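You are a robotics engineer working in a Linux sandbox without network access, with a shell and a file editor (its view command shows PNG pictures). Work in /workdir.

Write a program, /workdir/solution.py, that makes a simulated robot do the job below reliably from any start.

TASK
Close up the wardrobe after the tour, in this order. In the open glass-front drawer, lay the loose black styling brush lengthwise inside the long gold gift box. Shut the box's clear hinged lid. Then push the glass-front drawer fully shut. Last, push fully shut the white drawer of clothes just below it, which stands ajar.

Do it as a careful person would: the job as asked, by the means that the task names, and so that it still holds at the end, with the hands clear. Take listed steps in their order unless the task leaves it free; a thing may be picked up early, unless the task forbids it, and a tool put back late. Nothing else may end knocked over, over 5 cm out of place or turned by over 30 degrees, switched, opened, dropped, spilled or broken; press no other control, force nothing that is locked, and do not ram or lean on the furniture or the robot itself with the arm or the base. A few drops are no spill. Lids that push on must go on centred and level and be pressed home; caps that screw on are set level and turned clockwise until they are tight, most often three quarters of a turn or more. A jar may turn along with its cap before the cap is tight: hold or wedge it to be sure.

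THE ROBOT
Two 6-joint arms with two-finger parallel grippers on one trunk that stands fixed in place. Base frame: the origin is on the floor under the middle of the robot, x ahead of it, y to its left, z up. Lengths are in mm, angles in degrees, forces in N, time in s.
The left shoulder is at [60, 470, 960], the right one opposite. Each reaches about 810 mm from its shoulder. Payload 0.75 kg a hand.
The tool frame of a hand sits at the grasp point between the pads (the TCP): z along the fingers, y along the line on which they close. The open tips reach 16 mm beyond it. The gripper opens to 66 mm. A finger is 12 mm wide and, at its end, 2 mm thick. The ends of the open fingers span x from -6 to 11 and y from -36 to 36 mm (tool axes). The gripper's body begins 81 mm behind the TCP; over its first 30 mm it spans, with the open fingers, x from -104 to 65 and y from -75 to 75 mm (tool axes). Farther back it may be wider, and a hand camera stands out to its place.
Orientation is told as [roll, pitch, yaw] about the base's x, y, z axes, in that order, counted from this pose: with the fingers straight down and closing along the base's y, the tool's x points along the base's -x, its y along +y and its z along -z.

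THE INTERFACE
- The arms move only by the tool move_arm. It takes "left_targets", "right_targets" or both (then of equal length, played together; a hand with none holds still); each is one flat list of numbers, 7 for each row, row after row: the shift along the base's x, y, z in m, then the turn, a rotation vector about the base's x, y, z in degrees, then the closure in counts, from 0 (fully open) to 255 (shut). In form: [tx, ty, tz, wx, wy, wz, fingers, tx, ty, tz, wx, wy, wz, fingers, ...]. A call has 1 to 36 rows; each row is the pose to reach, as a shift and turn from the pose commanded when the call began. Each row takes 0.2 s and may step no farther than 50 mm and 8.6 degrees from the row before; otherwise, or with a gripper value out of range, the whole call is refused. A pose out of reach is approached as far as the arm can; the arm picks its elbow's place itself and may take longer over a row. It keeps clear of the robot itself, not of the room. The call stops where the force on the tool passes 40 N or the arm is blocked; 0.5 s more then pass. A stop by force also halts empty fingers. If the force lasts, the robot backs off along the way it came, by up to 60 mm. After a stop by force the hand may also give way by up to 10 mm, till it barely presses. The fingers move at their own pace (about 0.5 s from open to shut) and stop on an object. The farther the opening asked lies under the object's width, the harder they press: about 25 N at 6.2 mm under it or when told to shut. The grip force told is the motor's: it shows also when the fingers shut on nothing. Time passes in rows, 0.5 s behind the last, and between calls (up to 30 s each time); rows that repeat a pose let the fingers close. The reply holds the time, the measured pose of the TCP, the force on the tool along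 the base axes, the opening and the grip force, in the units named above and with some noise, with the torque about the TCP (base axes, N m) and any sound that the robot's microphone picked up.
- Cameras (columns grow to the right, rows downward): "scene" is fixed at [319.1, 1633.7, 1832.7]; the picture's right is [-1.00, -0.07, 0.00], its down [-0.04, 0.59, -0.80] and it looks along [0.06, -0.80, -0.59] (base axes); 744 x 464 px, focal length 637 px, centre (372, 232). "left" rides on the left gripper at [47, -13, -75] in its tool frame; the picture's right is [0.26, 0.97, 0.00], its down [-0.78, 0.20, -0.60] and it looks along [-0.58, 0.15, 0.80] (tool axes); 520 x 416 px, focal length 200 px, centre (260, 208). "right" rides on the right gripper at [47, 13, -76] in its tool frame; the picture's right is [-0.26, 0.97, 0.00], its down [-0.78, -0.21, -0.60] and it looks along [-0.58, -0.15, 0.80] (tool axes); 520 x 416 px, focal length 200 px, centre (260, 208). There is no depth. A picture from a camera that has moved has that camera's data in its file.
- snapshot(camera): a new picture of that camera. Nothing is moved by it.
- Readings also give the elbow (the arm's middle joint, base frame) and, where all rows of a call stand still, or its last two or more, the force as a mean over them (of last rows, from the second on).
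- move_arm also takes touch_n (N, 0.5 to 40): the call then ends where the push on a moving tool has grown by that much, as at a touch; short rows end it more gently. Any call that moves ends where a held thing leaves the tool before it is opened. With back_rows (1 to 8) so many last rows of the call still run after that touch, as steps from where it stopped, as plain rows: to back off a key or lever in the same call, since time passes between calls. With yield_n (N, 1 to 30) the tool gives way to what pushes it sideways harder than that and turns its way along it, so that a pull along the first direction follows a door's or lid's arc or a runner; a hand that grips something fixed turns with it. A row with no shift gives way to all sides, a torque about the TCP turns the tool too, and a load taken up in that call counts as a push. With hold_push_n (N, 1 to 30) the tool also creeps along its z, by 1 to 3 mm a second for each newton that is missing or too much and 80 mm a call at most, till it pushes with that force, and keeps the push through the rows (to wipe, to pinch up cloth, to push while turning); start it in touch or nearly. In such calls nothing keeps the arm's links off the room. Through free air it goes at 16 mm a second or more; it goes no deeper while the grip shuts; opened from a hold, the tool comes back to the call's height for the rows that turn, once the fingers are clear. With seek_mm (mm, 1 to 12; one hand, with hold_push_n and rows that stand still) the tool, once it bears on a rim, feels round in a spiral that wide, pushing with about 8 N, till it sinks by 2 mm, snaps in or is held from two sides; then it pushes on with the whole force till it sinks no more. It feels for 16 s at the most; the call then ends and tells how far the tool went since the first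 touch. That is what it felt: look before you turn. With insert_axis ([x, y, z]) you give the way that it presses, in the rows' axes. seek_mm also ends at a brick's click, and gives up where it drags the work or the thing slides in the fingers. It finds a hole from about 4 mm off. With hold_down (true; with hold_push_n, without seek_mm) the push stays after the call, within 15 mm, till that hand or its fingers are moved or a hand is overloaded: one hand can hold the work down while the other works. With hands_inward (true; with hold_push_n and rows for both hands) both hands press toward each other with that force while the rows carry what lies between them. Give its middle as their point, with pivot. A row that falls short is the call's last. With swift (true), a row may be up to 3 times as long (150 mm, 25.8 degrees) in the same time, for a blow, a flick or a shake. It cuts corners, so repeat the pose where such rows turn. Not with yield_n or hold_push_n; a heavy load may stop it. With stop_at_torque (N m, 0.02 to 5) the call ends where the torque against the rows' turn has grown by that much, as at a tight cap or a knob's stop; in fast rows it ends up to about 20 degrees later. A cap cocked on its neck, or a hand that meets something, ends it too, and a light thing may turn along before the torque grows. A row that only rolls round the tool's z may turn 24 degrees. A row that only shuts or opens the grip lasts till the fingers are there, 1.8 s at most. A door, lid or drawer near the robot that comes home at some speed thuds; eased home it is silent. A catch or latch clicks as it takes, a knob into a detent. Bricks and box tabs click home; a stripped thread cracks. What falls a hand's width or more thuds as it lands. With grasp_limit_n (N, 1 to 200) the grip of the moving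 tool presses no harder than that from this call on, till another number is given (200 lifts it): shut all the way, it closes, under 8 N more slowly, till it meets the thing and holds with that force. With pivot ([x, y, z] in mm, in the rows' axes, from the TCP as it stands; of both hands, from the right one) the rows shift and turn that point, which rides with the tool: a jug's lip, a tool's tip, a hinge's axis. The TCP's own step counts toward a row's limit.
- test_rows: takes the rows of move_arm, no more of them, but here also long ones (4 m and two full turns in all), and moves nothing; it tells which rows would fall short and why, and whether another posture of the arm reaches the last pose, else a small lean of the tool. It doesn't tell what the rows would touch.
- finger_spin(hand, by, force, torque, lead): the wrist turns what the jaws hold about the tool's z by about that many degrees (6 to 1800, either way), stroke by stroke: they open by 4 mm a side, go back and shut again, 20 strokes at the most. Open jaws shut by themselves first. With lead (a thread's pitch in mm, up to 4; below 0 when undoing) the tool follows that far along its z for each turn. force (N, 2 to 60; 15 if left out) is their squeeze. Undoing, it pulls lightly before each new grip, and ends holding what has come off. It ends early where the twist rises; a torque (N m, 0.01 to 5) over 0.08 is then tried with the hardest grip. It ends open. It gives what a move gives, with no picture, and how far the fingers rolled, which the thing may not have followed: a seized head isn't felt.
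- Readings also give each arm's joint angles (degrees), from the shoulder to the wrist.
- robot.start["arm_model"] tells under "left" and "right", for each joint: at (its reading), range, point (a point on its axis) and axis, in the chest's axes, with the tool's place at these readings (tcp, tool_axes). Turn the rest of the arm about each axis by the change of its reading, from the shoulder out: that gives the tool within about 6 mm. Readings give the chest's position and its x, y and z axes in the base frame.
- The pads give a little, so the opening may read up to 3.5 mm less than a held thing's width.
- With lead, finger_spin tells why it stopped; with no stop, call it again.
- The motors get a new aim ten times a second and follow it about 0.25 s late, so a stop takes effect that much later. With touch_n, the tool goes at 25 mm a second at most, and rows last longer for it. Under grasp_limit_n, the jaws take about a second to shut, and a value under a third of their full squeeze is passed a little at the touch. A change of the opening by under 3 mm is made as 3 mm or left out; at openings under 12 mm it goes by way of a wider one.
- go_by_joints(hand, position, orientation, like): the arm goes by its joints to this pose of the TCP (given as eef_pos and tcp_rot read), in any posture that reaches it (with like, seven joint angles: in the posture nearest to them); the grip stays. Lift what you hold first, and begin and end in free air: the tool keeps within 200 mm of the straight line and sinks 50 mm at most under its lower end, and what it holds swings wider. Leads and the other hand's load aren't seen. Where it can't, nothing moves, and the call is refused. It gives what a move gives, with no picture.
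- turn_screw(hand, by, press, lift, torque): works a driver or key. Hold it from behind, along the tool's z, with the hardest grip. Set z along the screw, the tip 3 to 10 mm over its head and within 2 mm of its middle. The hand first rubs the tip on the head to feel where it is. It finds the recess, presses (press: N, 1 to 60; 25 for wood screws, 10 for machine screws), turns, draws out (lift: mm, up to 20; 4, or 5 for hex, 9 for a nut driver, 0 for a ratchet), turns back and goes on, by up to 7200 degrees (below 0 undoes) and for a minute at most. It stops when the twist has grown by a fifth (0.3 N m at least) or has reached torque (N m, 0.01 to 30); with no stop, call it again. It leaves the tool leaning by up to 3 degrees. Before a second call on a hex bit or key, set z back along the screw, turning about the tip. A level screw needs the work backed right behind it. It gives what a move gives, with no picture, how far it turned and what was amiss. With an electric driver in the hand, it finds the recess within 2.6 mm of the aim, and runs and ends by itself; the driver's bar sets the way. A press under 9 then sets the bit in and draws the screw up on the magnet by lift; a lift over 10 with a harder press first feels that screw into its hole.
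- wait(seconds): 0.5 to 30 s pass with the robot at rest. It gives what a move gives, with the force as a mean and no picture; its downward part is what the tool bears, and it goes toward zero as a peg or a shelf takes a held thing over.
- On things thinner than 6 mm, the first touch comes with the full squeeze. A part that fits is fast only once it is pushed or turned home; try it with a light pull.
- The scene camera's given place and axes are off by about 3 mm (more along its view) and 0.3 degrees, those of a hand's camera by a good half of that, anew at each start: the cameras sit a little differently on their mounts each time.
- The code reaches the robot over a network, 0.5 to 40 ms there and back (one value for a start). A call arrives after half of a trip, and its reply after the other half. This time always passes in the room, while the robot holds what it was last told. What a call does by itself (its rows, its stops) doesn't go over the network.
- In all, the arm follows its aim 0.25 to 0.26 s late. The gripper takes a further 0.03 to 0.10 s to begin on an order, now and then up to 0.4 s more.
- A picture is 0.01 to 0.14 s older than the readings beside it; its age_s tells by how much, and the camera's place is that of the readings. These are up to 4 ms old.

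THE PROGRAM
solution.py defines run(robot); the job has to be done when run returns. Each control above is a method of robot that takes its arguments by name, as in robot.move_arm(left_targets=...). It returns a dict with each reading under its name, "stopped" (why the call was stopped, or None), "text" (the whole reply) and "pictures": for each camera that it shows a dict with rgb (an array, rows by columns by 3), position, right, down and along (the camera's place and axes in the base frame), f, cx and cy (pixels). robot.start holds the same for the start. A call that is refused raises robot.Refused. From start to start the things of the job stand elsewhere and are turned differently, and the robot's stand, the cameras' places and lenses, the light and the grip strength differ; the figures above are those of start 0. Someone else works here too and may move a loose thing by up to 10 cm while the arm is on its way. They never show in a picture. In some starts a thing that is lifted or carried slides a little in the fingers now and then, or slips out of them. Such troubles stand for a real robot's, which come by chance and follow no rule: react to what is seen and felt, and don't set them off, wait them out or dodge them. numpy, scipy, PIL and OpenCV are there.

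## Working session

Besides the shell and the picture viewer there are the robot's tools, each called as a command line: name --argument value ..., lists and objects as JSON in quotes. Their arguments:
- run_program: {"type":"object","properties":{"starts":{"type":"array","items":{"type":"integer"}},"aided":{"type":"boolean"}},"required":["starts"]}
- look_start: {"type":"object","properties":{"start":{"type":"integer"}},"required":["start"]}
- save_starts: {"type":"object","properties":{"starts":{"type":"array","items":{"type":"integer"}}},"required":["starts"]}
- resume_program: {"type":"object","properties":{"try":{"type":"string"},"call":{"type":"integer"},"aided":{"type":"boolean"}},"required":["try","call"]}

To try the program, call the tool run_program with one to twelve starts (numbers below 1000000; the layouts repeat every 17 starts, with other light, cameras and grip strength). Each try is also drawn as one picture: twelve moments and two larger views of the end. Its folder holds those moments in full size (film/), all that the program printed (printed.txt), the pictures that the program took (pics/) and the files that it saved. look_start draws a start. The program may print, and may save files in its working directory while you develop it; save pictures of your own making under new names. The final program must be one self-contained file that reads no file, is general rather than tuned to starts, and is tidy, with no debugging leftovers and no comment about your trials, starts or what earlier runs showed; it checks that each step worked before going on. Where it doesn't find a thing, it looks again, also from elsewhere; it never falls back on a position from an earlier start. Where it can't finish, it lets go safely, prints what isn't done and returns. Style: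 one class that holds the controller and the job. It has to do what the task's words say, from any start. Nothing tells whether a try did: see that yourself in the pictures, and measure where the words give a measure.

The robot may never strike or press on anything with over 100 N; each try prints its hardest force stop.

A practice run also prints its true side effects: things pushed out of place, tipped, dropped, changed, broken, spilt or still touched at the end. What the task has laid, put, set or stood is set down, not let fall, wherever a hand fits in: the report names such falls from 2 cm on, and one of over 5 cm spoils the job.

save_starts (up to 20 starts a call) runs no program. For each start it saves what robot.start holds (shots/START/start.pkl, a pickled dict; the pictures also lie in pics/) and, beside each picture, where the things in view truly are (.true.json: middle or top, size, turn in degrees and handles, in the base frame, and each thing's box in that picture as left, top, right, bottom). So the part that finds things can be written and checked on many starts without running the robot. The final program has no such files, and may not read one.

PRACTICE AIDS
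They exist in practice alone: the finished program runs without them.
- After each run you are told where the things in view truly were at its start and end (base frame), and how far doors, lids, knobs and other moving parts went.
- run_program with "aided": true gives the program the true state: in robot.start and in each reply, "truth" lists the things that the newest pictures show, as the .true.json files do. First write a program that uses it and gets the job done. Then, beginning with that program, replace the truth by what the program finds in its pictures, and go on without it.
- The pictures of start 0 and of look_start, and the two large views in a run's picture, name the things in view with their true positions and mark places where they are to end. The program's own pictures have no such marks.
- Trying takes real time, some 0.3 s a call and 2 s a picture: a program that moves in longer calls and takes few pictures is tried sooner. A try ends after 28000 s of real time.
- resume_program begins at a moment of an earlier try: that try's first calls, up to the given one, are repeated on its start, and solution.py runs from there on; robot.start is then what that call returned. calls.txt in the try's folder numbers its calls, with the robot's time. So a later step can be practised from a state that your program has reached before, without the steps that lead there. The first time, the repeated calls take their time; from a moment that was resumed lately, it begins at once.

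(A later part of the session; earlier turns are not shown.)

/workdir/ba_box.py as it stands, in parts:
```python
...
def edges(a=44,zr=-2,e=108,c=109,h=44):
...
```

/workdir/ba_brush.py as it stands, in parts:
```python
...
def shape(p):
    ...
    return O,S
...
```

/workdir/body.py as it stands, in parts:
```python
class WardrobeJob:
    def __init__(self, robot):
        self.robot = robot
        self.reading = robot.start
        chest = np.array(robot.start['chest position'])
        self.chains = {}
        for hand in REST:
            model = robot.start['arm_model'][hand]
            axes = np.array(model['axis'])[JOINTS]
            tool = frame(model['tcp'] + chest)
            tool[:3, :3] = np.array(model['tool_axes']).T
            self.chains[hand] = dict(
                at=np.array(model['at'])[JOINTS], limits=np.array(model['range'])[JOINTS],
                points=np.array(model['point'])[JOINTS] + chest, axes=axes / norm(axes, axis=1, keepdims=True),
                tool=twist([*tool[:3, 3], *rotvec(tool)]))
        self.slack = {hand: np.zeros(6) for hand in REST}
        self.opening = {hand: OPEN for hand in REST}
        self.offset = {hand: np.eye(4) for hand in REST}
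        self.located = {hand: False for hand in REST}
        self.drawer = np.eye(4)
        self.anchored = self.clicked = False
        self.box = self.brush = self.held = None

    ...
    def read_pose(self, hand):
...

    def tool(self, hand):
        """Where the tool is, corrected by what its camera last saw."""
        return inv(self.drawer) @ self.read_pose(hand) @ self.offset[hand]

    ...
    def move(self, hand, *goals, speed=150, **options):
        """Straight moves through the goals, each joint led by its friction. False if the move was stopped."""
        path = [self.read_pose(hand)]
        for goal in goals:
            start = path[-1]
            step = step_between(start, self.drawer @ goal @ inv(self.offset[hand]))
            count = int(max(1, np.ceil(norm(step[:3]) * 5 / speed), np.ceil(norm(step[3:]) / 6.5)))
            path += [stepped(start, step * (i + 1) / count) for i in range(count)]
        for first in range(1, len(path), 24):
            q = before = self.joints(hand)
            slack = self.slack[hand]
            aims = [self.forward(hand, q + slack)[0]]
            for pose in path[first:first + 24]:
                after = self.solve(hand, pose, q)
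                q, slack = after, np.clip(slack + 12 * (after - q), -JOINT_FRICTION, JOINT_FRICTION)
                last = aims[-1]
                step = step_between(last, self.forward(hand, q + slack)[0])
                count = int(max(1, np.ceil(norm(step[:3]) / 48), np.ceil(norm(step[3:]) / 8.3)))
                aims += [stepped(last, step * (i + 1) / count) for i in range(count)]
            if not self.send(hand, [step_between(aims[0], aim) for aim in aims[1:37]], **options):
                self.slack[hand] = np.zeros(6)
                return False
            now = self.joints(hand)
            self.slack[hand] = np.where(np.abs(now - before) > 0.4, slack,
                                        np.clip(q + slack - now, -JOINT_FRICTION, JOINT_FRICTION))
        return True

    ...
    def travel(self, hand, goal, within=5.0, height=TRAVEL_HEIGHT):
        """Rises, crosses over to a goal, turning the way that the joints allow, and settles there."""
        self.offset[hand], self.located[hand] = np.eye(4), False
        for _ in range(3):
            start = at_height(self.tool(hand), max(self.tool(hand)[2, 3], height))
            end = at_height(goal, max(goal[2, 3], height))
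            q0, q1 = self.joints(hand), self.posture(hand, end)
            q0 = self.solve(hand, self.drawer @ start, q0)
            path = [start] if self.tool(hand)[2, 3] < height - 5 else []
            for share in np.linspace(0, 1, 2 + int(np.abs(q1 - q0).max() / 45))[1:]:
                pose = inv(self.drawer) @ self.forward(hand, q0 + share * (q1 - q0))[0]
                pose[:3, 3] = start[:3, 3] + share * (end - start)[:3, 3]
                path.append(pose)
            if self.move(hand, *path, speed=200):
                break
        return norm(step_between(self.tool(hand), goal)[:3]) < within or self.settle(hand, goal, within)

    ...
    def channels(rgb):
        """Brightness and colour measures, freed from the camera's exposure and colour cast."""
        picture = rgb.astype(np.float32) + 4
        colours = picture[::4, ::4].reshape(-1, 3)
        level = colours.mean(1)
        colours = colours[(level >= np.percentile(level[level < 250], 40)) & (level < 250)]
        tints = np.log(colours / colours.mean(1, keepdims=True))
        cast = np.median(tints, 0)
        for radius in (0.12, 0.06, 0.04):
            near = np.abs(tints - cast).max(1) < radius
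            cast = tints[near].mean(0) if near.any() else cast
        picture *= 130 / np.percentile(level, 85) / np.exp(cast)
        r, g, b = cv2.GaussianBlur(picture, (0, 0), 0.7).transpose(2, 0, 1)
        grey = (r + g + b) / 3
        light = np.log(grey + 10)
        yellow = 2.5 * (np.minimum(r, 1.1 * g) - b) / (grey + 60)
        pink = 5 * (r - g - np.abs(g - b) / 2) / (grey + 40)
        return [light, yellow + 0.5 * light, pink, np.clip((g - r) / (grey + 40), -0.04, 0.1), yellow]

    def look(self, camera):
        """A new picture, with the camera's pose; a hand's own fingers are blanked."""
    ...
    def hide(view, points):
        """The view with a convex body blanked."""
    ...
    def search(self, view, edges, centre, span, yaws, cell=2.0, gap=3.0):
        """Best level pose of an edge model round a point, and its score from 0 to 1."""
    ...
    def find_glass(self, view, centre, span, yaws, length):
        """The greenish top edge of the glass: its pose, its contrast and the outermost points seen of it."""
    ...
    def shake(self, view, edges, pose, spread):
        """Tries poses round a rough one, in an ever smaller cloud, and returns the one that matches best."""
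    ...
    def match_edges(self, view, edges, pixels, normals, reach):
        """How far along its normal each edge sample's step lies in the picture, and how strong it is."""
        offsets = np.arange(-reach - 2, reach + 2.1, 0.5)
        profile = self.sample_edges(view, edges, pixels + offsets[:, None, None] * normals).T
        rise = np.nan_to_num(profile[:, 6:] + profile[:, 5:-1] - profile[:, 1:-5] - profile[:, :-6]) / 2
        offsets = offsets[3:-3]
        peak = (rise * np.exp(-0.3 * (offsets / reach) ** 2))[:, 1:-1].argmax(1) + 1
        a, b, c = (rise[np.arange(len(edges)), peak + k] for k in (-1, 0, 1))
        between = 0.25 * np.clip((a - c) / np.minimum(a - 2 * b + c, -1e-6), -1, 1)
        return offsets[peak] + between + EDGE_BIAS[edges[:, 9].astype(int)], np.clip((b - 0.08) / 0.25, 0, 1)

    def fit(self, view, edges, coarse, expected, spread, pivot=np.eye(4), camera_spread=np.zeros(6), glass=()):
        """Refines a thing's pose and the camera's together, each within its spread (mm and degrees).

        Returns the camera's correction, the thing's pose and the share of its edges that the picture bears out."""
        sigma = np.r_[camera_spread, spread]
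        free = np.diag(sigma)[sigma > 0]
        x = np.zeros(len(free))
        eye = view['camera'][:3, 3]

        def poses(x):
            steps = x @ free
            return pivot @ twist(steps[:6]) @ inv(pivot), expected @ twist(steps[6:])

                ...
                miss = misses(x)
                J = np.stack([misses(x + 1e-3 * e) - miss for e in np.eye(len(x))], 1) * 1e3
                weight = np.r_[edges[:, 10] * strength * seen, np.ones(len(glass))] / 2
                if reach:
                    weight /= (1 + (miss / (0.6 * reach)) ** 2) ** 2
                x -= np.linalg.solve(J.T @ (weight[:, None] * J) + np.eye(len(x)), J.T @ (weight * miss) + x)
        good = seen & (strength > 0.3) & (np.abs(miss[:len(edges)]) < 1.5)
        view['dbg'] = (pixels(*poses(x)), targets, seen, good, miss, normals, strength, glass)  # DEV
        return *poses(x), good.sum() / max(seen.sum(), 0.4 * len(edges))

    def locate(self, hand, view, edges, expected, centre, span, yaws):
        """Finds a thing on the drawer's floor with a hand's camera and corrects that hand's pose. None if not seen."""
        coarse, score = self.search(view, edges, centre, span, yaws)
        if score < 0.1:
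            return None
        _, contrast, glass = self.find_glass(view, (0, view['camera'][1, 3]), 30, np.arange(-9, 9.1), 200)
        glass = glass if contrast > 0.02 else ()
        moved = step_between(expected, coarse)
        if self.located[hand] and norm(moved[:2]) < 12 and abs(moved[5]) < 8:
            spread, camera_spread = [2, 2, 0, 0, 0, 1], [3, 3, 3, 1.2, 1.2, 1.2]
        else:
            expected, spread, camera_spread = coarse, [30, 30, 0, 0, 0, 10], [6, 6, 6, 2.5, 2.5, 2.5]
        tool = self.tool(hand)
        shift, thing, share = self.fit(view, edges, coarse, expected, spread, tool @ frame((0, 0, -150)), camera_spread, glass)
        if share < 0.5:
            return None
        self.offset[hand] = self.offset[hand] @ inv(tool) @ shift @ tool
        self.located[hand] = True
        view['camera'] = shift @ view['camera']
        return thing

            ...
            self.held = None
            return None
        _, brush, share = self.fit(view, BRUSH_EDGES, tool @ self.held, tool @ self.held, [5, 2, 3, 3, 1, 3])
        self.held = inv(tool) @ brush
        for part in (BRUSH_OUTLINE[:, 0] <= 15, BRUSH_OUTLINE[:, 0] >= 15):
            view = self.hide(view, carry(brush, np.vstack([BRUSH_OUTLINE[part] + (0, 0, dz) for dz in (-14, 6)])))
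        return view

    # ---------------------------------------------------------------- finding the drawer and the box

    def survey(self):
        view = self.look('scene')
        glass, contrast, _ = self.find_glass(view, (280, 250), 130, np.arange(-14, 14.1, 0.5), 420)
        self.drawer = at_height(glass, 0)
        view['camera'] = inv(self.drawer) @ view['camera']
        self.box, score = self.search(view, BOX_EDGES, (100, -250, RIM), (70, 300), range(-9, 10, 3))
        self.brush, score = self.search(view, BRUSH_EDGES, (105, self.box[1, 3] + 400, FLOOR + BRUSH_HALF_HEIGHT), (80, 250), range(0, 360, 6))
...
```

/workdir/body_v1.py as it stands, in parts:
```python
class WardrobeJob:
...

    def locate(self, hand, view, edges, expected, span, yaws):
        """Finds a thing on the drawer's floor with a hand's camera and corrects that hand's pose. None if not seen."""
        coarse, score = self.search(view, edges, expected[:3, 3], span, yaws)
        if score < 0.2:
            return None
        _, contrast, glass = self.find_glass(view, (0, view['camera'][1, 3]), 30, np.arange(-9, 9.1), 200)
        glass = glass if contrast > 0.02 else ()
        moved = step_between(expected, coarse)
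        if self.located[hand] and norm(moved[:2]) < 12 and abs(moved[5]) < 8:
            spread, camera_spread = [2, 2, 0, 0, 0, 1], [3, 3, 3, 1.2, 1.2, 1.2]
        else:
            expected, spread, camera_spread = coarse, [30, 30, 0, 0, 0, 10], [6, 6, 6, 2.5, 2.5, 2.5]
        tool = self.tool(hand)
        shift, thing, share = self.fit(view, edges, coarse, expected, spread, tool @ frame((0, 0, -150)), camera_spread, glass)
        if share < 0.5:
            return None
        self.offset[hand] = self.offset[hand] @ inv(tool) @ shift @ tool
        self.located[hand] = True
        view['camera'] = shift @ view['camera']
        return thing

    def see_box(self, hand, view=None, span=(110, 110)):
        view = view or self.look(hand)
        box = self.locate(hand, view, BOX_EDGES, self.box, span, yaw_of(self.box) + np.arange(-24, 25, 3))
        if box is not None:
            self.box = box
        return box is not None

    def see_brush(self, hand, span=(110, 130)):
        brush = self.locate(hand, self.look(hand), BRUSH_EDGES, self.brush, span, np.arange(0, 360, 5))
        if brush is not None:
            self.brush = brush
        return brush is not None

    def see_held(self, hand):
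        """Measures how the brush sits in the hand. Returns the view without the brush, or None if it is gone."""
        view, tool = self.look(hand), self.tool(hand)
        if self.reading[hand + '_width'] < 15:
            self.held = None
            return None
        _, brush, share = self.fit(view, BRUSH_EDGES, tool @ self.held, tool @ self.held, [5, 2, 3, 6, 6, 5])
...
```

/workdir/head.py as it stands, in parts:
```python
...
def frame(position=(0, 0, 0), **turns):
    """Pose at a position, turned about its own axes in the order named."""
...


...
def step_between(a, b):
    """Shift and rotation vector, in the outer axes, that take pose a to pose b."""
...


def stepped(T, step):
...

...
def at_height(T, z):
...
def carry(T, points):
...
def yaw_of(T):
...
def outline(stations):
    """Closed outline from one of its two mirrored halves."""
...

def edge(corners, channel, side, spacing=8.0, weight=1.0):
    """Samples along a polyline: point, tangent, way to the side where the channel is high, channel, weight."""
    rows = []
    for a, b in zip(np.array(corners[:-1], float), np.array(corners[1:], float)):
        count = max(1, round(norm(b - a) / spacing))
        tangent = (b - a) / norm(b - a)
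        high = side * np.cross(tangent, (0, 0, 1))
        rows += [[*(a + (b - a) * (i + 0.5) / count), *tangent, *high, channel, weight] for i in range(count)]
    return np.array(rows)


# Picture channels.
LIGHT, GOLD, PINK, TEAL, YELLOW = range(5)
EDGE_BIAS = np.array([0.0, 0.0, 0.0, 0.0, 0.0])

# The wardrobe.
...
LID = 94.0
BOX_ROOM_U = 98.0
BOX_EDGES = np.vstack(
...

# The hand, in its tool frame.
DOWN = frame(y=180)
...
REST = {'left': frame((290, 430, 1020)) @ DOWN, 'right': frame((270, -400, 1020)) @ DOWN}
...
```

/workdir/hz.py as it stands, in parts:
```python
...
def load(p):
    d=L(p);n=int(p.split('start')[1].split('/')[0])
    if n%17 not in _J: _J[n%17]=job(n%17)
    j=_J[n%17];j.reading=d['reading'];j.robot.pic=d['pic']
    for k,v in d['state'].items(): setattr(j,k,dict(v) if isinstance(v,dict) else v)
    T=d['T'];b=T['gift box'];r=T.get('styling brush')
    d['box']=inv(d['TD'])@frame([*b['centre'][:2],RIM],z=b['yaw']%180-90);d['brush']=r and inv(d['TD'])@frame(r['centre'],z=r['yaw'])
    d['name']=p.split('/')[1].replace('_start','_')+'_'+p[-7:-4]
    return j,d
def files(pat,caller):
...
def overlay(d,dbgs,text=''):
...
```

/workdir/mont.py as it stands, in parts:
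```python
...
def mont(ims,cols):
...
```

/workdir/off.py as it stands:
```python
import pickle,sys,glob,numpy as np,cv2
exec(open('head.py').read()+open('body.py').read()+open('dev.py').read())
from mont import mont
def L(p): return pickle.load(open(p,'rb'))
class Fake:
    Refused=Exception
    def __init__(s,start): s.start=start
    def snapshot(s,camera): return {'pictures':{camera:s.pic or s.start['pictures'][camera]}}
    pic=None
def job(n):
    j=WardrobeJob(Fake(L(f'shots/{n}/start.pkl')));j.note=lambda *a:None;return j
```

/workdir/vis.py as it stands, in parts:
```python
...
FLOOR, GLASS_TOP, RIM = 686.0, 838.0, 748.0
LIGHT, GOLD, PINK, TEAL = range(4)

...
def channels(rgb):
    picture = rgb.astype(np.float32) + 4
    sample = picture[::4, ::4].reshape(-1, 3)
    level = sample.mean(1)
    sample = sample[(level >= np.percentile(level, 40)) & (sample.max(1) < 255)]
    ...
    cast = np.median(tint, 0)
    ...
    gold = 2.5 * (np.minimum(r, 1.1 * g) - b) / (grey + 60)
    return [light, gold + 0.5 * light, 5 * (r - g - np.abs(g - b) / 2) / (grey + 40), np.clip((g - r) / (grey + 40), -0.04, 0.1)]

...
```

View /workdir/v.png

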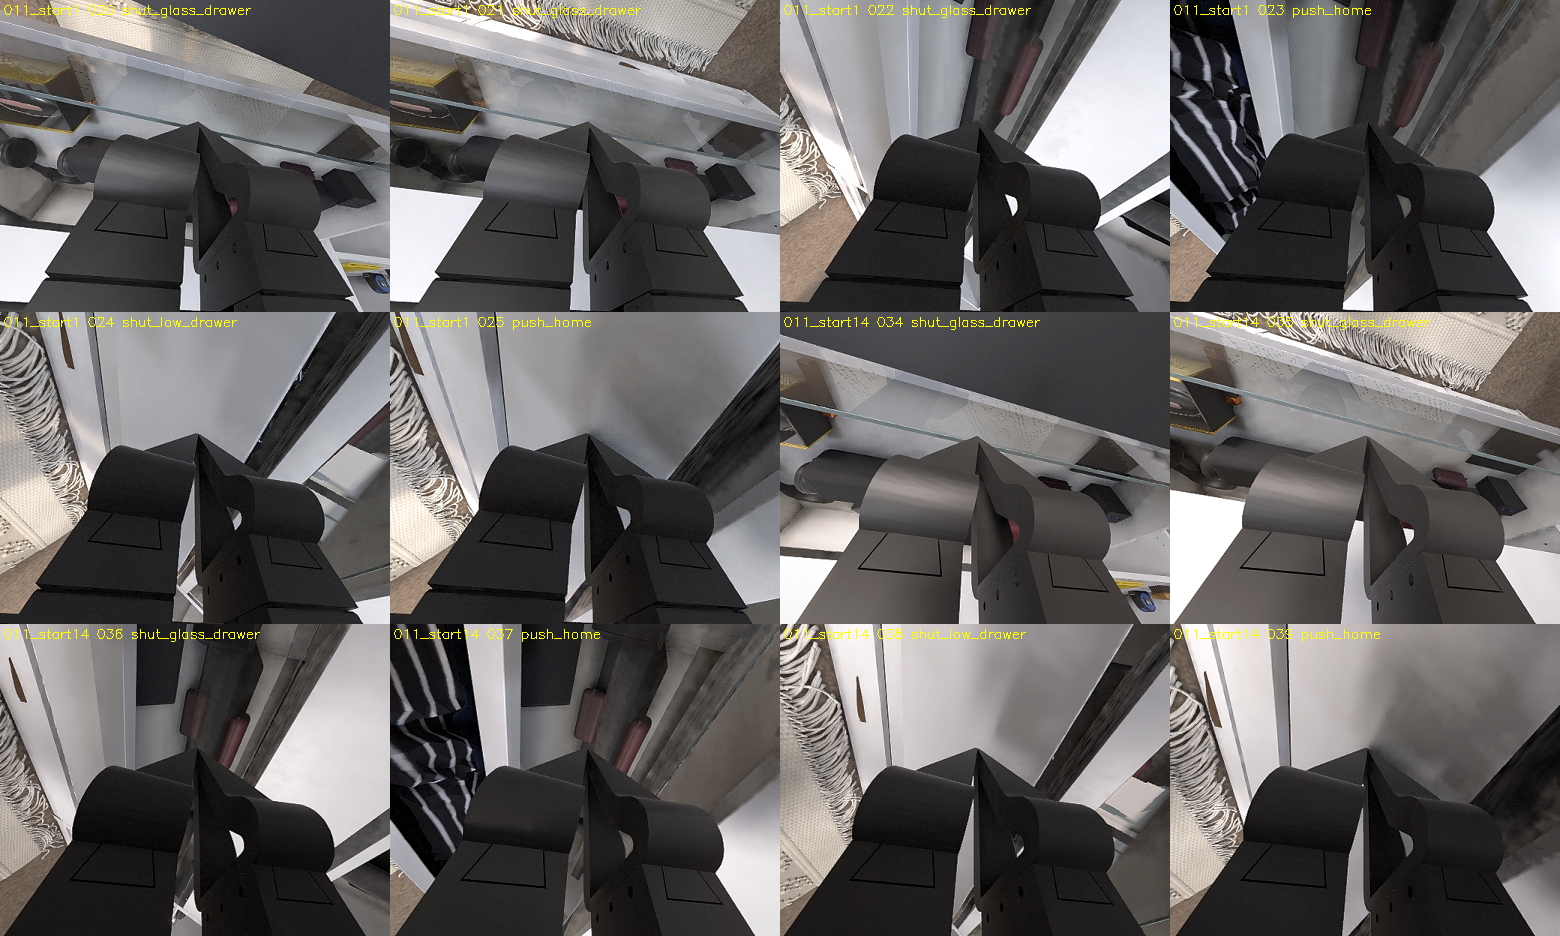

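```bash
cd /workdir && cp head.py head_v2.py && cp body.py body_v2.py && python - <<'E'
import re
h=open('head.py').read()
h=h.replace('''def edge(corners, channel, side, spacing=8.0, weight=1.0):
    """Samples along a polyline: point, tangent, way to the side where the channel is high, channel, weight."""''','''def edge(corners, channel, side, bleed, spacing=8.0, weight=1.0):
    """Samples along a polyline: point, tangent, way to the side where the channel is high, channel, weight,
    and by how many pixels that side bleeds over the edge in a picture."""''')
h=h.replace("*high, channel, weight] for","*high, channel, weight, bleed] for")
h=h.replace("EDGE_BIAS = np.array([0.0, 0.0, 0.0, 0.0, 0.0])\n","")
h=h.replace("LIGHT, GOLD, PINK, TEAL, YELLOW = range(5)","LIGHT, GOLD, PINK, TEAL = range(4)")
a=h.index('BOX_ROOM_U');b=h.index('# The hand, in its tool')
h=h[:a]+'''BOX_ROOM_U = 95.0
BOX_EDGES = np.vstack(
    [edge([(43.3 * s, -105 * s, 0), (43.3 * s, 105 * s, 0)], GOLD, 1, 0.6) for s in (-1, 1)]
    + [edge([(40 * s, 106.7 * s, 0), (-40 * s, 106.7 * s, 0)], LIGHT, 1, 0.7, 10, 0.5) for s in (-1, 1)]
    + [edge([(a + s, 108.6 * s, 0), (a - s, 108.6 * s, 0)], GOLD, -1, 0.6, weight=3) for a in (-45.5, 46) for s in (-1, 1)])

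# The brush: origin in its middle, x from the head to the handle.
BRUSH_HALF_HEIGHT = 19.0
BRUSH_GRIP = (-19.0, 0.0, 6.0)
BRUSH_OUTLINE = outline([(-97, 9.8, 5.4), (-79.2, 21.7, 5.4), (-49, 26.9, 5.4), (-14, 24, 5.4),
                         (13, 12.6, 4.3), (30, 10, 4.3), (80.4, 11.6, 4), (97, 7, 4)])
STRIPE = outline([(-74.3, 1.5, 17.6), (-71, 3.8, 17.6), (-46, 5.5, 19), (-15.8, 4.1, 17.8), (-12.2, 1.5, 17.8)])
BRUSH_EDGES = np.vstack([edge(BRUSH_OUTLINE, LIGHT, 1, -0.7, 6), edge(STRIPE, PINK, -1, 1.2, 5)])

'''+h[b:]
open('head.py','w').write(h)
s=open('body.py').read()
def rep(a,b,n=1):
    global s
    assert s.count(a)>=1,a
    s=s.replace(a,b)
rep("""        self.offset = {hand: np.eye(4) for hand in REST}
        self.located = {hand: False for hand in REST}
""","""        self.offset = {hand: np.zeros(6) for hand in REST}
""")
rep("        self.anchored = self.clicked = False\n","        self.offset_at_box = np.zeros(6)\n        self.clicked = False\n")
rep("return inv(self.drawer) @ self.read_pose(hand) @ self.offset[hand]","return stepped(inv(self.drawer) @ self.read_pose(hand), self.offset[hand])")
rep("self.drawer @ goal @ inv(self.offset[hand]))","self.drawer @ stepped(goal, -self.offset[hand]))")
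rep("self.offset[hand], self.located[hand] = np.eye(4), False","self.offset[hand] = np.zeros(6)")
rep(", -0.04, 0.1), yellow]",", -0.04, 0.1)]")
rep("EDGE_BIAS[edges[:, 9].astype(int)]","edges[:, 11]")
a=s.index('    def locate(');b=s.index('    # ---------------------------------------------------------------- finding the drawer')
s=s[:a]+'''    def locate(self, hand, view, edges, expected, span, yaws):
        """Finds a level thing round its expected pose and corrects the hand's pose by it. None if it isn't seen."""
        rough, score = self.search(view, edges, expected[:3, 3], span, yaws)
        if score < 0.1:
            return None
        _, contrast, glass = self.find_glass(view, (0, view['camera'][1, 3]), 30, np.arange(-9, 9.1), 200)
        glass = glass if contrast > 0.025 else ()
        corrected, moved = self.offset[hand].any(), step_between(expected, rough)
        if norm(moved[:2]) > (12 if corrected else 22) or abs(moved[5]) > 9:
            expected, spread = rough, [30, 30, 0, 0, 0, 10]
        else:
            spread = [8, 2, 0, 0, 0, 3] if len(glass) else [1.5, 1.5, 0, 0, 0, 0.7]
        tool = self.tool(hand)
        shift, thing, good = self.fit(view, edges, self.shake(view, edges, rough, [4, 4, 8, 3, 3, 2]), expected, spread,
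                                      tool @ frame((0, 0, -150)), np.repeat([6, 2.5], 3) / (2 if corrected else 1), glass)
        if self.share(good) < 0.5:
            return None
        self.offset[hand] = step_between(stepped(tool, -self.offset[hand]), shift @ tool)
        view.update(camera=shift @ view['camera'], good=good)
        return thing

    def see_box(self, hand, view=None, span=(45, 110)):
        yaws = yaw_of(self.box) + np.arange(-24, 25, 3)
        box = self.locate(hand, view or self.look(hand), BOX_EDGES, self.box, span, yaws)
        if box is not None:
            self.box = box
        return box is not None

    def see_brush(self, hand, span=(110, 130)):
        brush = self.locate(hand, self.look(hand), BRUSH_EDGES, self.brush, span, np.arange(0, 360, 5))
        if brush is not None:
            self.brush = brush
        return brush is not None

    def see_held(self, hand):
        """Measures how the brush sits in the hand. Returns the view without the brush, or None if it is gone."""
        view, tool = self.look(hand), self.tool(hand)
        if self.reading[hand + '_width'] < 15:
            self.held = None
            return None
        spread = [4, 1.5, 2, 3, 2, 2]
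        rough = self.shake(view, BRUSH_EDGES, tool @ self.held, spread)
        _, brush, good = self.fit(view, BRUSH_EDGES, rough, tool @ self.held, spread)
        self.held = inv(tool) @ brush
        for part in (BRUSH_OUTLINE[:, 0] <= 15, BRUSH_OUTLINE[:, 0] >= 12):
            view = self.hide(view, carry(brush, np.vstack([BRUSH_OUTLINE[part] + (0, 0, dz) for dz in (-14, 6)])))
        return view

'''+s[b:]
rep('''        Returns the camera's correction, the thing's pose and the share of its edges that the picture bears out."""''','''        Returns the camera's correction, the thing's pose and, for each edge sample, whether the picture bears it out
        (not a number where it is out of view)."""''')
rep("        return *poses(x), good.sum() / max(seen.sum(), 0.4 * len(edges))\n","""        return *poses(x), np.where(seen, good, np.nan)

    @staticmethod
    def share(good):
        return np.nansum(good) / max(np.isfinite(good).sum(), 0.4 * len(good))
""")
open('body.py','w').write(s)
z=open('hz.py').read()
z=z.replace("    T=d['T'];b","""    if np.shape(j.offset['left'])==(4,4):
        j.offset={h:(step_between(inv(j.drawer)@j.read_pose(h),inv(j.drawer)@j.read_pose(h)@o) if d['state']['located'][h] else np.zeros(6)) for h,o in j.offset.items()}
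    T=d['T'];b""")
open('hz.py','w').write(z)
E
cat > ev1.py <<'E'
from hz import *
import collections
R=collections.defaultdict(list)
for f in files(sys.argv[1],('see_brush','see_box','view_box')):
    j,d=load(f);h=d['cam'];isb=d['caller']!='see_brush'
    if isb and (d['T']['gift box lid']['now']<100 or d['T']['gift box']['tilt']>1): continue
    j.offset[h]=np.zeros(6);t=d['box'] if isb else at_height(d['brush'],705)
    e=frame((6,0,0))@t;v=j.look(h);z=j.tool(h)[2,3]
    r=j.locate(h,v,BOX_EDGES if isb else BRUSH_EDGES,e,(45,110) if isb else (110,130),np.arange(-24,25,3) if isb else np.arange(0,360,5))
    if r is None: print(d['name'],h,isb,round(z),'NONE');continue
    gl=len(v['dbg'][7])>0;er=step_between(t,r)[[0,1,5]];sh=j.share(v['good'])
    R[(isb,h,int(z>830),gl)].append([*er,sh,*j.offset[h]])
    if sh<.7 or (gl and abs(er[0])>4.5) or abs(er[1])>8: print(d['name'],h,isb,round(z),gl,er,'%.2f'%sh,j.offset[h])
for k,a in sorted(R.items()): a=np.array(a);print(k,len(a),'mean',a.mean(0),'sd',a.std(0),'share %.2f'%a[:,3].mean())
E
time python ev1.py '0[01][019]_*'
```

```text
009_0_002 left True 892 True [ 2.2 20.1  0.2] 0.93 [ 7.3 -4.6  3.2 -2.2 -1.4 -0.2]
009_0_003 left True 868 False [-8.4 19.8  0.3] 0.96 [-0.2 -4.2  0.7 -1.8  0.1 -0.1]
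009_0_004 left True 784 False [-9.7 21.1 -0. ] 0.92 [-0.5 -3.3  1.2 -1.4  0.2 -0. ]
009_0_005 left True 903 True [ 1.3 19.7  0.5] 1.00 [ 6.2 -4.7  3.1 -2.4 -1.3 -0.7]
009_0_006 left True 873 False [-15.6  15.8   1. ] 0.91 [-4.2 -5.4  1.3 -2.3  1.7 -0.1]
009_0_007 left True 785 False [-9.8 20.   0.4] 0.93 [-0.8 -4.   1.3 -1.5  0.3 -0.2]
009_0_008 left True 903 True [ 1.3 19.1 -0.2] 0.97 [ 6.9 -5.   2.9 -2.5 -1.3 -0.6]
009_0_009 left False 893 True [-2.3 17.3 -0.5] 0.88 [ 7.2 -0.9  2.  -0.4 -2.1 -0.2]
009_0_010 left False 847 True [-4.1 16.2 -0.8] 0.97 [ 6.1 -1.   0.2 -0.5 -1.9 -0.1]
009_0_011 left False 756 False [-4.1 16.8 -0.8] 0.97 [ 4.5 -0.1 -1.2 -0.  -2.  -0. ]
009_4_006 left False 888 True [ 5.5 -1.5  2.4] 0.71 [ 3.6  4.5 -0.7  0.7 -1.9 -3. ]
009_5_002 right True 898 True [  0.1 -38.5  -0.9] 1.00 [ 4.3 -1.5  0.2 -1.2 -0.9 -1.6]
009_5_003 right True 872 False [ -0.4 -36.4  -0. ] 0.96 [ 2.6  0.6  0.8  0.2 -1.1 -0. ]
009_5_004 right True 785 False [ -0.7 -42.2  -0. ] 0.97 [ 2.8 -2.1 -0.3 -0.9 -1.1 -0. ]
009_5_005 right True 902 True [ -0.3 -39.5  -0.2] 0.98 [ 3.1 -2.3 -0.6 -1.4 -0.7 -1. ]
009_5_006 right True 869 False [ -1.8 -39.    0.3] 0.93 [ 1.6 -0.8 -0.5 -0.3 -0.7  0. ]
009_5_007 right True 785 False [ -2.7 -42.6   0.1] 0.97 [ 0.9 -2.2 -0.8 -0.9 -0.4  0. ]
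009_5_008 right True 900 True [ -1.7 -40.4   0.7] 0.97 [ 2.5 -2.4 -0.9 -1.4 -0.5 -0.9]
009_5_009 left False 890 True [ -3.9 -37.    5.8] 0.78 [-2.5  1.1  1.3  0.5  1.2 -0.1]
009_5_010 left False 850 False [ -5.4 -37.2   5. ] 0.79 [-2.7  3.6  0.1  1.6  1.2  0.1]
009_5_011 left False 760 False [-10.  -39.1   1.7] 0.98 [-4.6  1.7 -1.9  0.7  2.   0. ]
009_5_012 left False 712 False [ -0.7 -41.9   1.5] 0.80 [ 2.9 -6.7  3.4 -2.9 -1.2  0. ]
009_5_015 left False 890 True [ -2.9 -37.4   6.1] 0.82 [-1.7  0.9  2.2  0.5  0.8 -0.2]
009_5_016 left False 851 False [ -4.8 -36.3   2.7] 0.96 [-1.6  3.3 -1.1  1.3  0.8  0.3]
009_5_017 left False 759 False [ -6.8 -35.6   2.7] 0.95 [-3.5  0.  -1.   0.   1.5 -0. ]
009_5_018 left False 713 False [ -7.6 -36.8   2.6] 0.94 [-3.  -3.  -0.7 -1.3  1.3 -0. ]
009_5_021 left False 892 True [  1.4 -46.3  -1.5] 0.81 [-0.1 -2.6  0.8 -1.2  0.1 -0.7]
009_5_022 left False 846 False [ -7.9 -39.5   0.5] 0.99 [-1.2  2.8  3.1  1.4  0.7 -0. ]
009_5_023 left False 755 False [-10.4 -39.9   0.8] 1.00 [-2.1  2.2  1.7  1.   1.1 -0.1]
009_5_024 left False 707 False [-10.8 -38.4   1. ] 0.90 [-2.3  2.2  2.   1.1  1.1 -0. ]
009_5_030 left True 841 True [ -3.4 -41.8   1.2] 0.93 [-1.8 -0.1 -1.3 -0.   0.3 -1.2]
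009_5_031 right True 893 True [ -0.8 -36.8  -0.1] 0.96 [ 2.7 -1.  -0.2 -1.  -0.7 -1.2]
011_0_002 left True 892 True [ 2.2 20.5  0.2] 0.96 [ 6.9 -4.5  2.5 -2.2 -1.5 -0.2]
011_0_007 left False 845 True [ 4.8 -4.   0.4] 0.96 [12.1  1.6  0.9  0.1 -2.7  0.9]
011_0_016 left False 894 True [ 4.9 -1.2  2.1] 0.79 [ 9.   1.6  5.2  0.4 -2.9 -1.5]
011_0_026 left False 893 True [ 4.9 -1.3  2.1] 0.77 [ 9.1  1.8  5.5  0.4 -2.9 -1.5]
011_0_027 left False 851 True [ 4.9 -3.8  2.4] 0.74 [10.2  2.7  6.7  0.2 -2.7 -1. ]
011_1_002 right True 898 True [ 2.9 15.1  0.4] 0.98 [-1.3 -6.6  0.6 -2.4 -0.6  1.6]
011_1_006 left False 887 True [ 4.9 -2.2  1.8] 0.97 [ 1.5  6.3 -2.8  2.6 -0.2  0.9]
011_1_007 left False 847 True [ 5.5 -1.2  0.9] 0.98 [ 0.1  7.2 -3.3  2.9  0.1 -0.5]
011_14_013 left False 890 True [ 4.9 -1.7 -0. ] 0.78 [ 3.9 -2.   1.8 -1.2 -1.  -1.8]
011_14_020 left False 891 True [5.7 1.7 0.6] 0.95 [ 4.9 -2.4  1.1 -0.6 -1.   0. ]
011_2_002 right True 899 True [ 5.3 23.4  0.2] 1.00 [ 0.8  1.6 11.5  0.2  0.7 -1. ]
011_2_017 left False 892 True [5.7 1.4 1.3] 0.97 [ 7.1  1.6 -3.   1.1 -2.2 -0.4]
011_2_018 left False 847 True [5.6 1.5 0.8] 1.00 [ 7.7 -2.1 -0.4 -0.5 -0.8 -1.8]
011_3_006 left False 886 True [ 7.  -4.  -2.3] 0.72 [-2.2  6.7 -0.4  1.8  1.7  2.6]
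011_3_008 left False 891 True [ 5.9 -2.6 -2.8] 0.73 [-3.4  7.7  1.1  1.7  1.9  2.3]
011_3_015 left False 888 True [ 6.  -3.7 -2.5] 0.99 [-3.1  6.5  0.4  1.9  0.8  0.1]
011_3_016 left False 846 True [ 5.7 -4.5 -2.4] 0.97 [-3.9  6.3  0.1  1.5  1.2 -0.6]
011_3_027 left False 888 True [ 5.3 -4.9 -2.9] 0.75 [-2.4  7.5  1.6  1.9  1.4  2.4]
011_3_028 left False 848 True [ 5.  -2.2 -3.7] 0.84 [ 6.2  5.5  7.1  1.9 -3.1  2. ]
011_3_037 left False 889 True [ 5.4 -4.6 -2.7] 0.79 [-2.8  7.6  1.1  1.9  1.4  2.4]
011_9_006 left False 888 True [5.4 1.1 1.1] 0.95 [ 2.   3.4  2.2  1.4 -0.6  1.4]
011_9_009 left False 891 True [5.4 0.7 0.9] 0.95 [ 1.8  4.1  2.3  1.6 -0.4  1.3]
011_9_010 left False 847 True [ 6.2 -1.2 -0.1] 1.00 [ 2.3  3.1  2.6  0.9 -0.6  0.2]
011_9_019 left False 886 True [5.6 1.5 1.4] 0.99 [ 2.7  2.5  2.5  1.4 -0.6  1.4]
011_9_020 left False 848 True [ 5.9 -0.5  0.2] 0.97 [ 2.5  2.2  1.1  0.9 -0.7  0. ]
011_9_034 left False 887 True [5.5 2.  1.6] 0.99 [ 3.6  2.4  1.6  1.5 -0.6  1.6]
011_9_035 left False 846 True [5.8 1.4 0.3] 1.00 [ 4.1  1.6  2.1  0.9 -0.8  0.2]
011_9_045 left False 886 True [5.4 2.1 2.1] 0.99 [ 3.4  2.6  1.3  1.6 -0.6  1.7]
011_9_046 left False 847 True [5.9 0.6 0.5] 1.00 [ 3.   2.   1.7  1.  -0.8 -0. ]
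011_9_056 left False 886 True [ 5.8 -1.   0.2] 0.86 [ 3.5  2.   2.2  0.6 -0.7  0.1]
011_9_057 left False 846 True [5.4 2.1 1.6] 1.00 [ 3.1  2.2  0.6  1.7 -0.4  1.6]
(False, 'left', 0, False) 49 mean [ 3.9 -4.5  0.2  0.9  4.7  2.7 -0.1  0.5 -0.3 -0.1] sd [ 4.7 13.   0.6  0.1  5.7  4.7  2.1  1.1  1.9  1.4] share 0.92
(False, 'left', 1, False) 12 mean [ 2.8 -9.5  0.6  1.   3.   3.3  0.3  0.9 -0.2  0.5] sd [ 5.2 16.3  1.5  0.1  4.7  2.8  1.9  0.8  1.5  0.8] share 0.95
(False, 'left', 1, True) 40 mean [ 4.1 -2.8  0.4  0.9  3.2  2.5  1.2  0.8 -0.9  0.1] sd [ 2.8 11.7  2.1  0.1  4.   3.   2.4  1.   1.4  1.4] share 0.89
(True, 'left', 0, False) 9 mean [ 2.3  4.5  0.1  0.9  4.9  0.1 -0.2 -0.3 -0.8  0.1] sd [6.4 8.6 0.2 0.1 5.8 4.2 2.1 1.2 1.4 0.9] share 0.88
(True, 'left', 1, False) 3 mean [-6.1 11.8  0.5  0.9  1.7 -3.1  1.1 -1.8 -0.  -0.1] sd [8.8 8.7 0.4 0.  5.8 2.4 0.3 0.3 1.5 0.1] share 0.94
(True, 'left', 1, True) 16 mean [ 0.6  2.1 -0.4  0.9  3.3 -0.4  1.3 -1.  -1.  -0.7] sd [ 2.1 14.3  0.8  0.1  4.   4.5  2.5  1.1  0.8  0.7] share 0.94
(True, 'right', 0, False) 9 mean [ 4.2 -9.4  0.1  0.9  4.2 -0.6  1.  -0.3 -0.8 -0.6] sd [ 3.2 17.6  0.1  0.1  2.7  4.6  1.7  1.2  0.6  1.6] share 0.88
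(True, 'right', 1, False) 11 mean [ 4.6 -6.8  0.1  1.   2.4 -1.2  3.3  0.2 -0.2 -0.4] sd [ 2.7 14.6  0.1  0.   2.   3.9  4.5  1.   0.6  1.2] share 0.95
(True, 'right', 1, True) 29 mean [ 1.2 -4.2  0.   1.  -0.3  1.4  3.6 -0.3  0.1 -1. ] sd [ 1.6 14.7  0.5  0.   2.6  4.8  3.5  1.1  0.7  1.2] share 0.99
real	0m59.296s
user	0m56.706s
sys	0m2.874s
```

```bash
cd /workdir && sed -i 's/spread = \[8, 2, 0, 0, 0, 3\]/spread = [7, 7, 0, 0, 0, 4]/' body.py && cat > ev1.py <<'E'
from hz import *
import collections
R=collections.defaultdict(list);ims=[]
for f in files(sys.argv[1],('see_brush','see_box','view_box')):
    j,d=load(f);h=d['cam'];isb=d['caller']!='see_brush'
    if isb and (d['T']['gift box lid']['now']<100 or d['T']['gift box']['tilt']>1): continue
    j.offset[h]=np.zeros(6);t=d['box'] if isb else at_height(d['brush'],705)
    t=frame((0,(inv(j.drawer)@d['TD'])[1,3],0))@t
    e=frame((6,0,0))@t;v=j.look(h);z=j.tool(h)[2,3]
    r=j.locate(h,v,BOX_EDGES if isb else BRUSH_EDGES,e,(45,110) if isb else (110,130),np.arange(-24,25,3) if isb else np.arange(0,360,5))
    if r is None: print(d['name'],h,isb,round(z),'NONE');continue
    gl=len(v['dbg'][7])>0;er=step_between(t,r)[[0,1,5]];sh=j.share(v['good'])
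    R[(isb,h,int(z>830),gl)].append([*er,sh,*j.offset[h]])
    if sh<.8 or (gl and abs(er[0])>4.5) or abs(er[1])>12: print(d['name'],h,isb,round(z),gl,er,'%.2f'%sh,j.offset[h]);ims.append(overlay(d,[v['dbg']]))
for k,a in sorted(R.items()): a=np.array(a);print(k,len(a),'mean',a.mean(0),'sd',a.std(0),'share %.2f'%a[:,3].mean())
pickle.dump(ims,open('ims.pk','wb'))
E
time python ev1.py '0[01][019]_*'; cat mont.py
```

```text
009_0_004 left True 784 False [ 5.6 -0.1  0. ] 0.79 [12.5 -2.6  1.6 -1.4 -2.3 -0. ]
009_0_007 left True 785 False [ 5.6 -0.1  0.1] 0.79 [12.2 -2.2  1.7 -1.5 -2.5 -0.6]
009_4_006 left False 888 True [ 0.8 -0.   4.1] 0.72 [ 1.2  0.7 -3.   0.3 -0.8 -1.4]
009_5_009 left False 890 True [2.3 0.8 4. ] 0.79 [ 0.1 -0.   1.2  0.2 -0.  -2. ]
009_5_016 left False 851 False [5.7 0.  0.4] 0.78 [ 3.8 -1.   4.3  0.5 -0.9 -4.7]
009_5_021 left False 892 True [ 1.9 -2.3 -1.7] 0.79 [-0.  -0.4  1.1 -0.9 -0.  -0.9]
011_0_026 left False 893 True [ 2.7 -0.1  2.7] 0.75 [ 8.7  0.3  4.4  0.1 -2.4 -0.9]
011_0_027 left False 851 True [ 1.  -0.9  2.4] 0.76 [ 8.   1.4  3.9  0.4 -2.  -0.7]
011_1_018 right True 890 True [ 5.1  0.5 -1. ] 0.95 [-0.6 -7.7  0.3 -2.9 -0.4  0.3]
011_14_009 left False 714 False [ 5.5 -0.2  0. ] 0.79 [10.8  4.5 -2.1  0.5 -1.   0.1]
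011_14_013 left False 890 True [-1.6 -0.   1.2] 0.78 [ 0.8 -1.5  1.3 -0.7  0.  -0.6]
011_2_002 right True 899 True [5.5 0.9 0.3] 1.00 [ 0.8  0.1 11.7 -0.   0.7 -1. ]
011_2_004 right True 781 False [5.8 0.3 0.2] 0.79 [ 6.2 -6.9  3.  -0.6 -1.5 -2.9]
011_2_009 left False 716 False [5.7 0.4 0.3] 0.79 [ 7.2 -2.3 -2.4  1.2 -0.8 -3. ]
011_2_013 left False 714 False [5.6 0.1 0.2] 0.74 [ 6.6 -1.4 -2.4 -0.3  0.1 -3.2]
011_3_006 left False 886 True [ 3.5 -1.8 -2.8] 0.72 [-4.5  3.9 -0.1  1.1  2.2  2.1]
011_3_008 left False 891 True [ 3.9 -0.6 -2.2] 0.73 [-3.9  3.4  0.5  1.3  2.4  2.9]
011_3_027 left False 888 True [ 3.5 -1.3 -2.7] 0.76 [-3.1  4.6  0.1  1.6  1.8  2.7]
011_3_048 left True 854 True [ 3.4 -1.8 -1.9] 0.79 [ 0.4  3.8 -3.9  1.1  0.7  0.8]
011_9_032 right True 786 False [5.9 0.1 0.1] 0.74 [ 4.3 -0.2  0.4  0.5 -1.3 -0.9]
011_9_066 left True 788 False [ 6.1  0.  -0. ] 0.74 [ 1.  -1.3  1.3 -0.3 -1.  -0.2]
(False, 'left', 0, False) 49 mean [ 5.6  0.   0.   0.9  6.5  0.9 -0.2  0.5 -0.3 -0.3] sd [0.3 0.2 0.2 0.1 5.3 3.1 2.1 0.9 1.9 1.5] share 0.93
(False, 'left', 1, False) 12 mean [ 5.8  0.   0.   0.9  4.8  0.5  1.1  0.4 -0.7 -0.3] sd [0.2 0.1 0.2 0.1 4.  2.4 2.4 1.  1.4 2. ] share 0.94
(False, 'left', 1, True) 40 mean [ 0.1 -0.2  0.2  0.9  0.5  1.5  0.9  0.6 -0.4 -0.2] sd [2.3 1.1 1.8 0.1 4.2 1.9 2.1 0.8 1.4 1.2] share 0.89
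(True, 'left', 0, False) 9 mean [ 5.7  0.   0.1  0.8  7.8 -1.4 -0.2 -0.4 -1.4  0. ] sd [0.2 0.1 0.1 0.1 5.6 2.3 2.3 1.  1.5 1. ] share 0.85
(True, 'left', 1, False) 3 mean [ 5.7 -0.1  0.   1.   9.2 -3.1  1.1 -1.7 -2.  -0.5] sd [0.  0.  0.  0.  0.3 0.3 0.2 0.1 0.1 0.2] share 0.96
(True, 'left', 1, True) 16 mean [ 1.1 -0.9 -0.4  1.   3.6 -2.5  1.4 -1.4 -1.1 -0.7] sd [1.9 1.5 0.8 0.1 3.8 2.5 2.5 1.1 0.8 0.7] share 0.95
(True, 'right', 0, False) 9 mean [ 5.8  0.1  0.   0.9  5.8 -2.4  1.2 -0.5 -0.7 -0.6] sd [0.1 0.1 0.1 0.1 2.4 3.2 1.8 1.  1.  1.6] share 0.91
(True, 'right', 1, False) 11 mean [ 5.8  0.2  0.   1.   3.5 -3.   3.1 -0.  -0.3 -0.5] sd [0.1 0.1 0.1 0.  2.7 2.9 4.5 1.  0.8 1.3] share 0.96
(True, 'right', 1, True) 29 mean [ 1.5 -0.2  0.1  1.  -0.2 -0.8  3.7 -0.7 -0.  -0.9] sd [1.6 0.9 0.6 0.  2.5 3.1 3.5 0.9 0.7 1.1] share 0.99
import pickle,sys,numpy as np,cv2
def mont(ims,cols):
    h=max(i.shape[0] for i in ims);w=max(i.shape[1] for i in ims)
    rows=(len(ims)+cols-1)//cols
    M=np.zeros((rows*h,cols*w,3),np.uint8)
    for k,i in enumerate(ims):
        r,c=divmod(k,cols);M[r*h:r*h+i.shape[0],c*w:c*w+i.shape[1]]=i
    return M
if __name__=='__main__':
    for cam in ['scene','left','right']:
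        for g,ss in enumerate([range(0,6),range(6,12),range(12,17)]):
            ims=[]
            for s in ss:
                d=pickle.load(open(f'shots/{s}/start.pkl','rb'))
                im=d['pictures'][cam]['rgb'][:,:,::-1].copy()
                cv2.putText(im,str(s),(5,20),0,0.7,(0,255,255),2)
                ims.append(im)
            cv2.imwrite(f'view/{cam}{g}.png',mont(ims,2 if cam=='scene' else 3))
real	0m56.818s
user	0m55.782s
sys	0m1.468s
```

```bash
cd /workdir && cat > si.py <<'E'
import pickle,sys,cv2
from mont import mont
ims=pickle.load(open('ims.pk','rb'));a=sys.argv[1:];sc=float(a.pop(0));cols=int(a.pop(0))
sel=[ims[int(i)] for i in a] if a else ims
cv2.imwrite('v.png',cv2.resize(mont(sel,cols),None,fx=sc,fy=sc,interpolation=cv2.INTER_AREA if sc<1 else cv2.INTER_CUBIC))
E
python si.py 1 3 2 6 10 15 13 14
```

```text
(no output)
```

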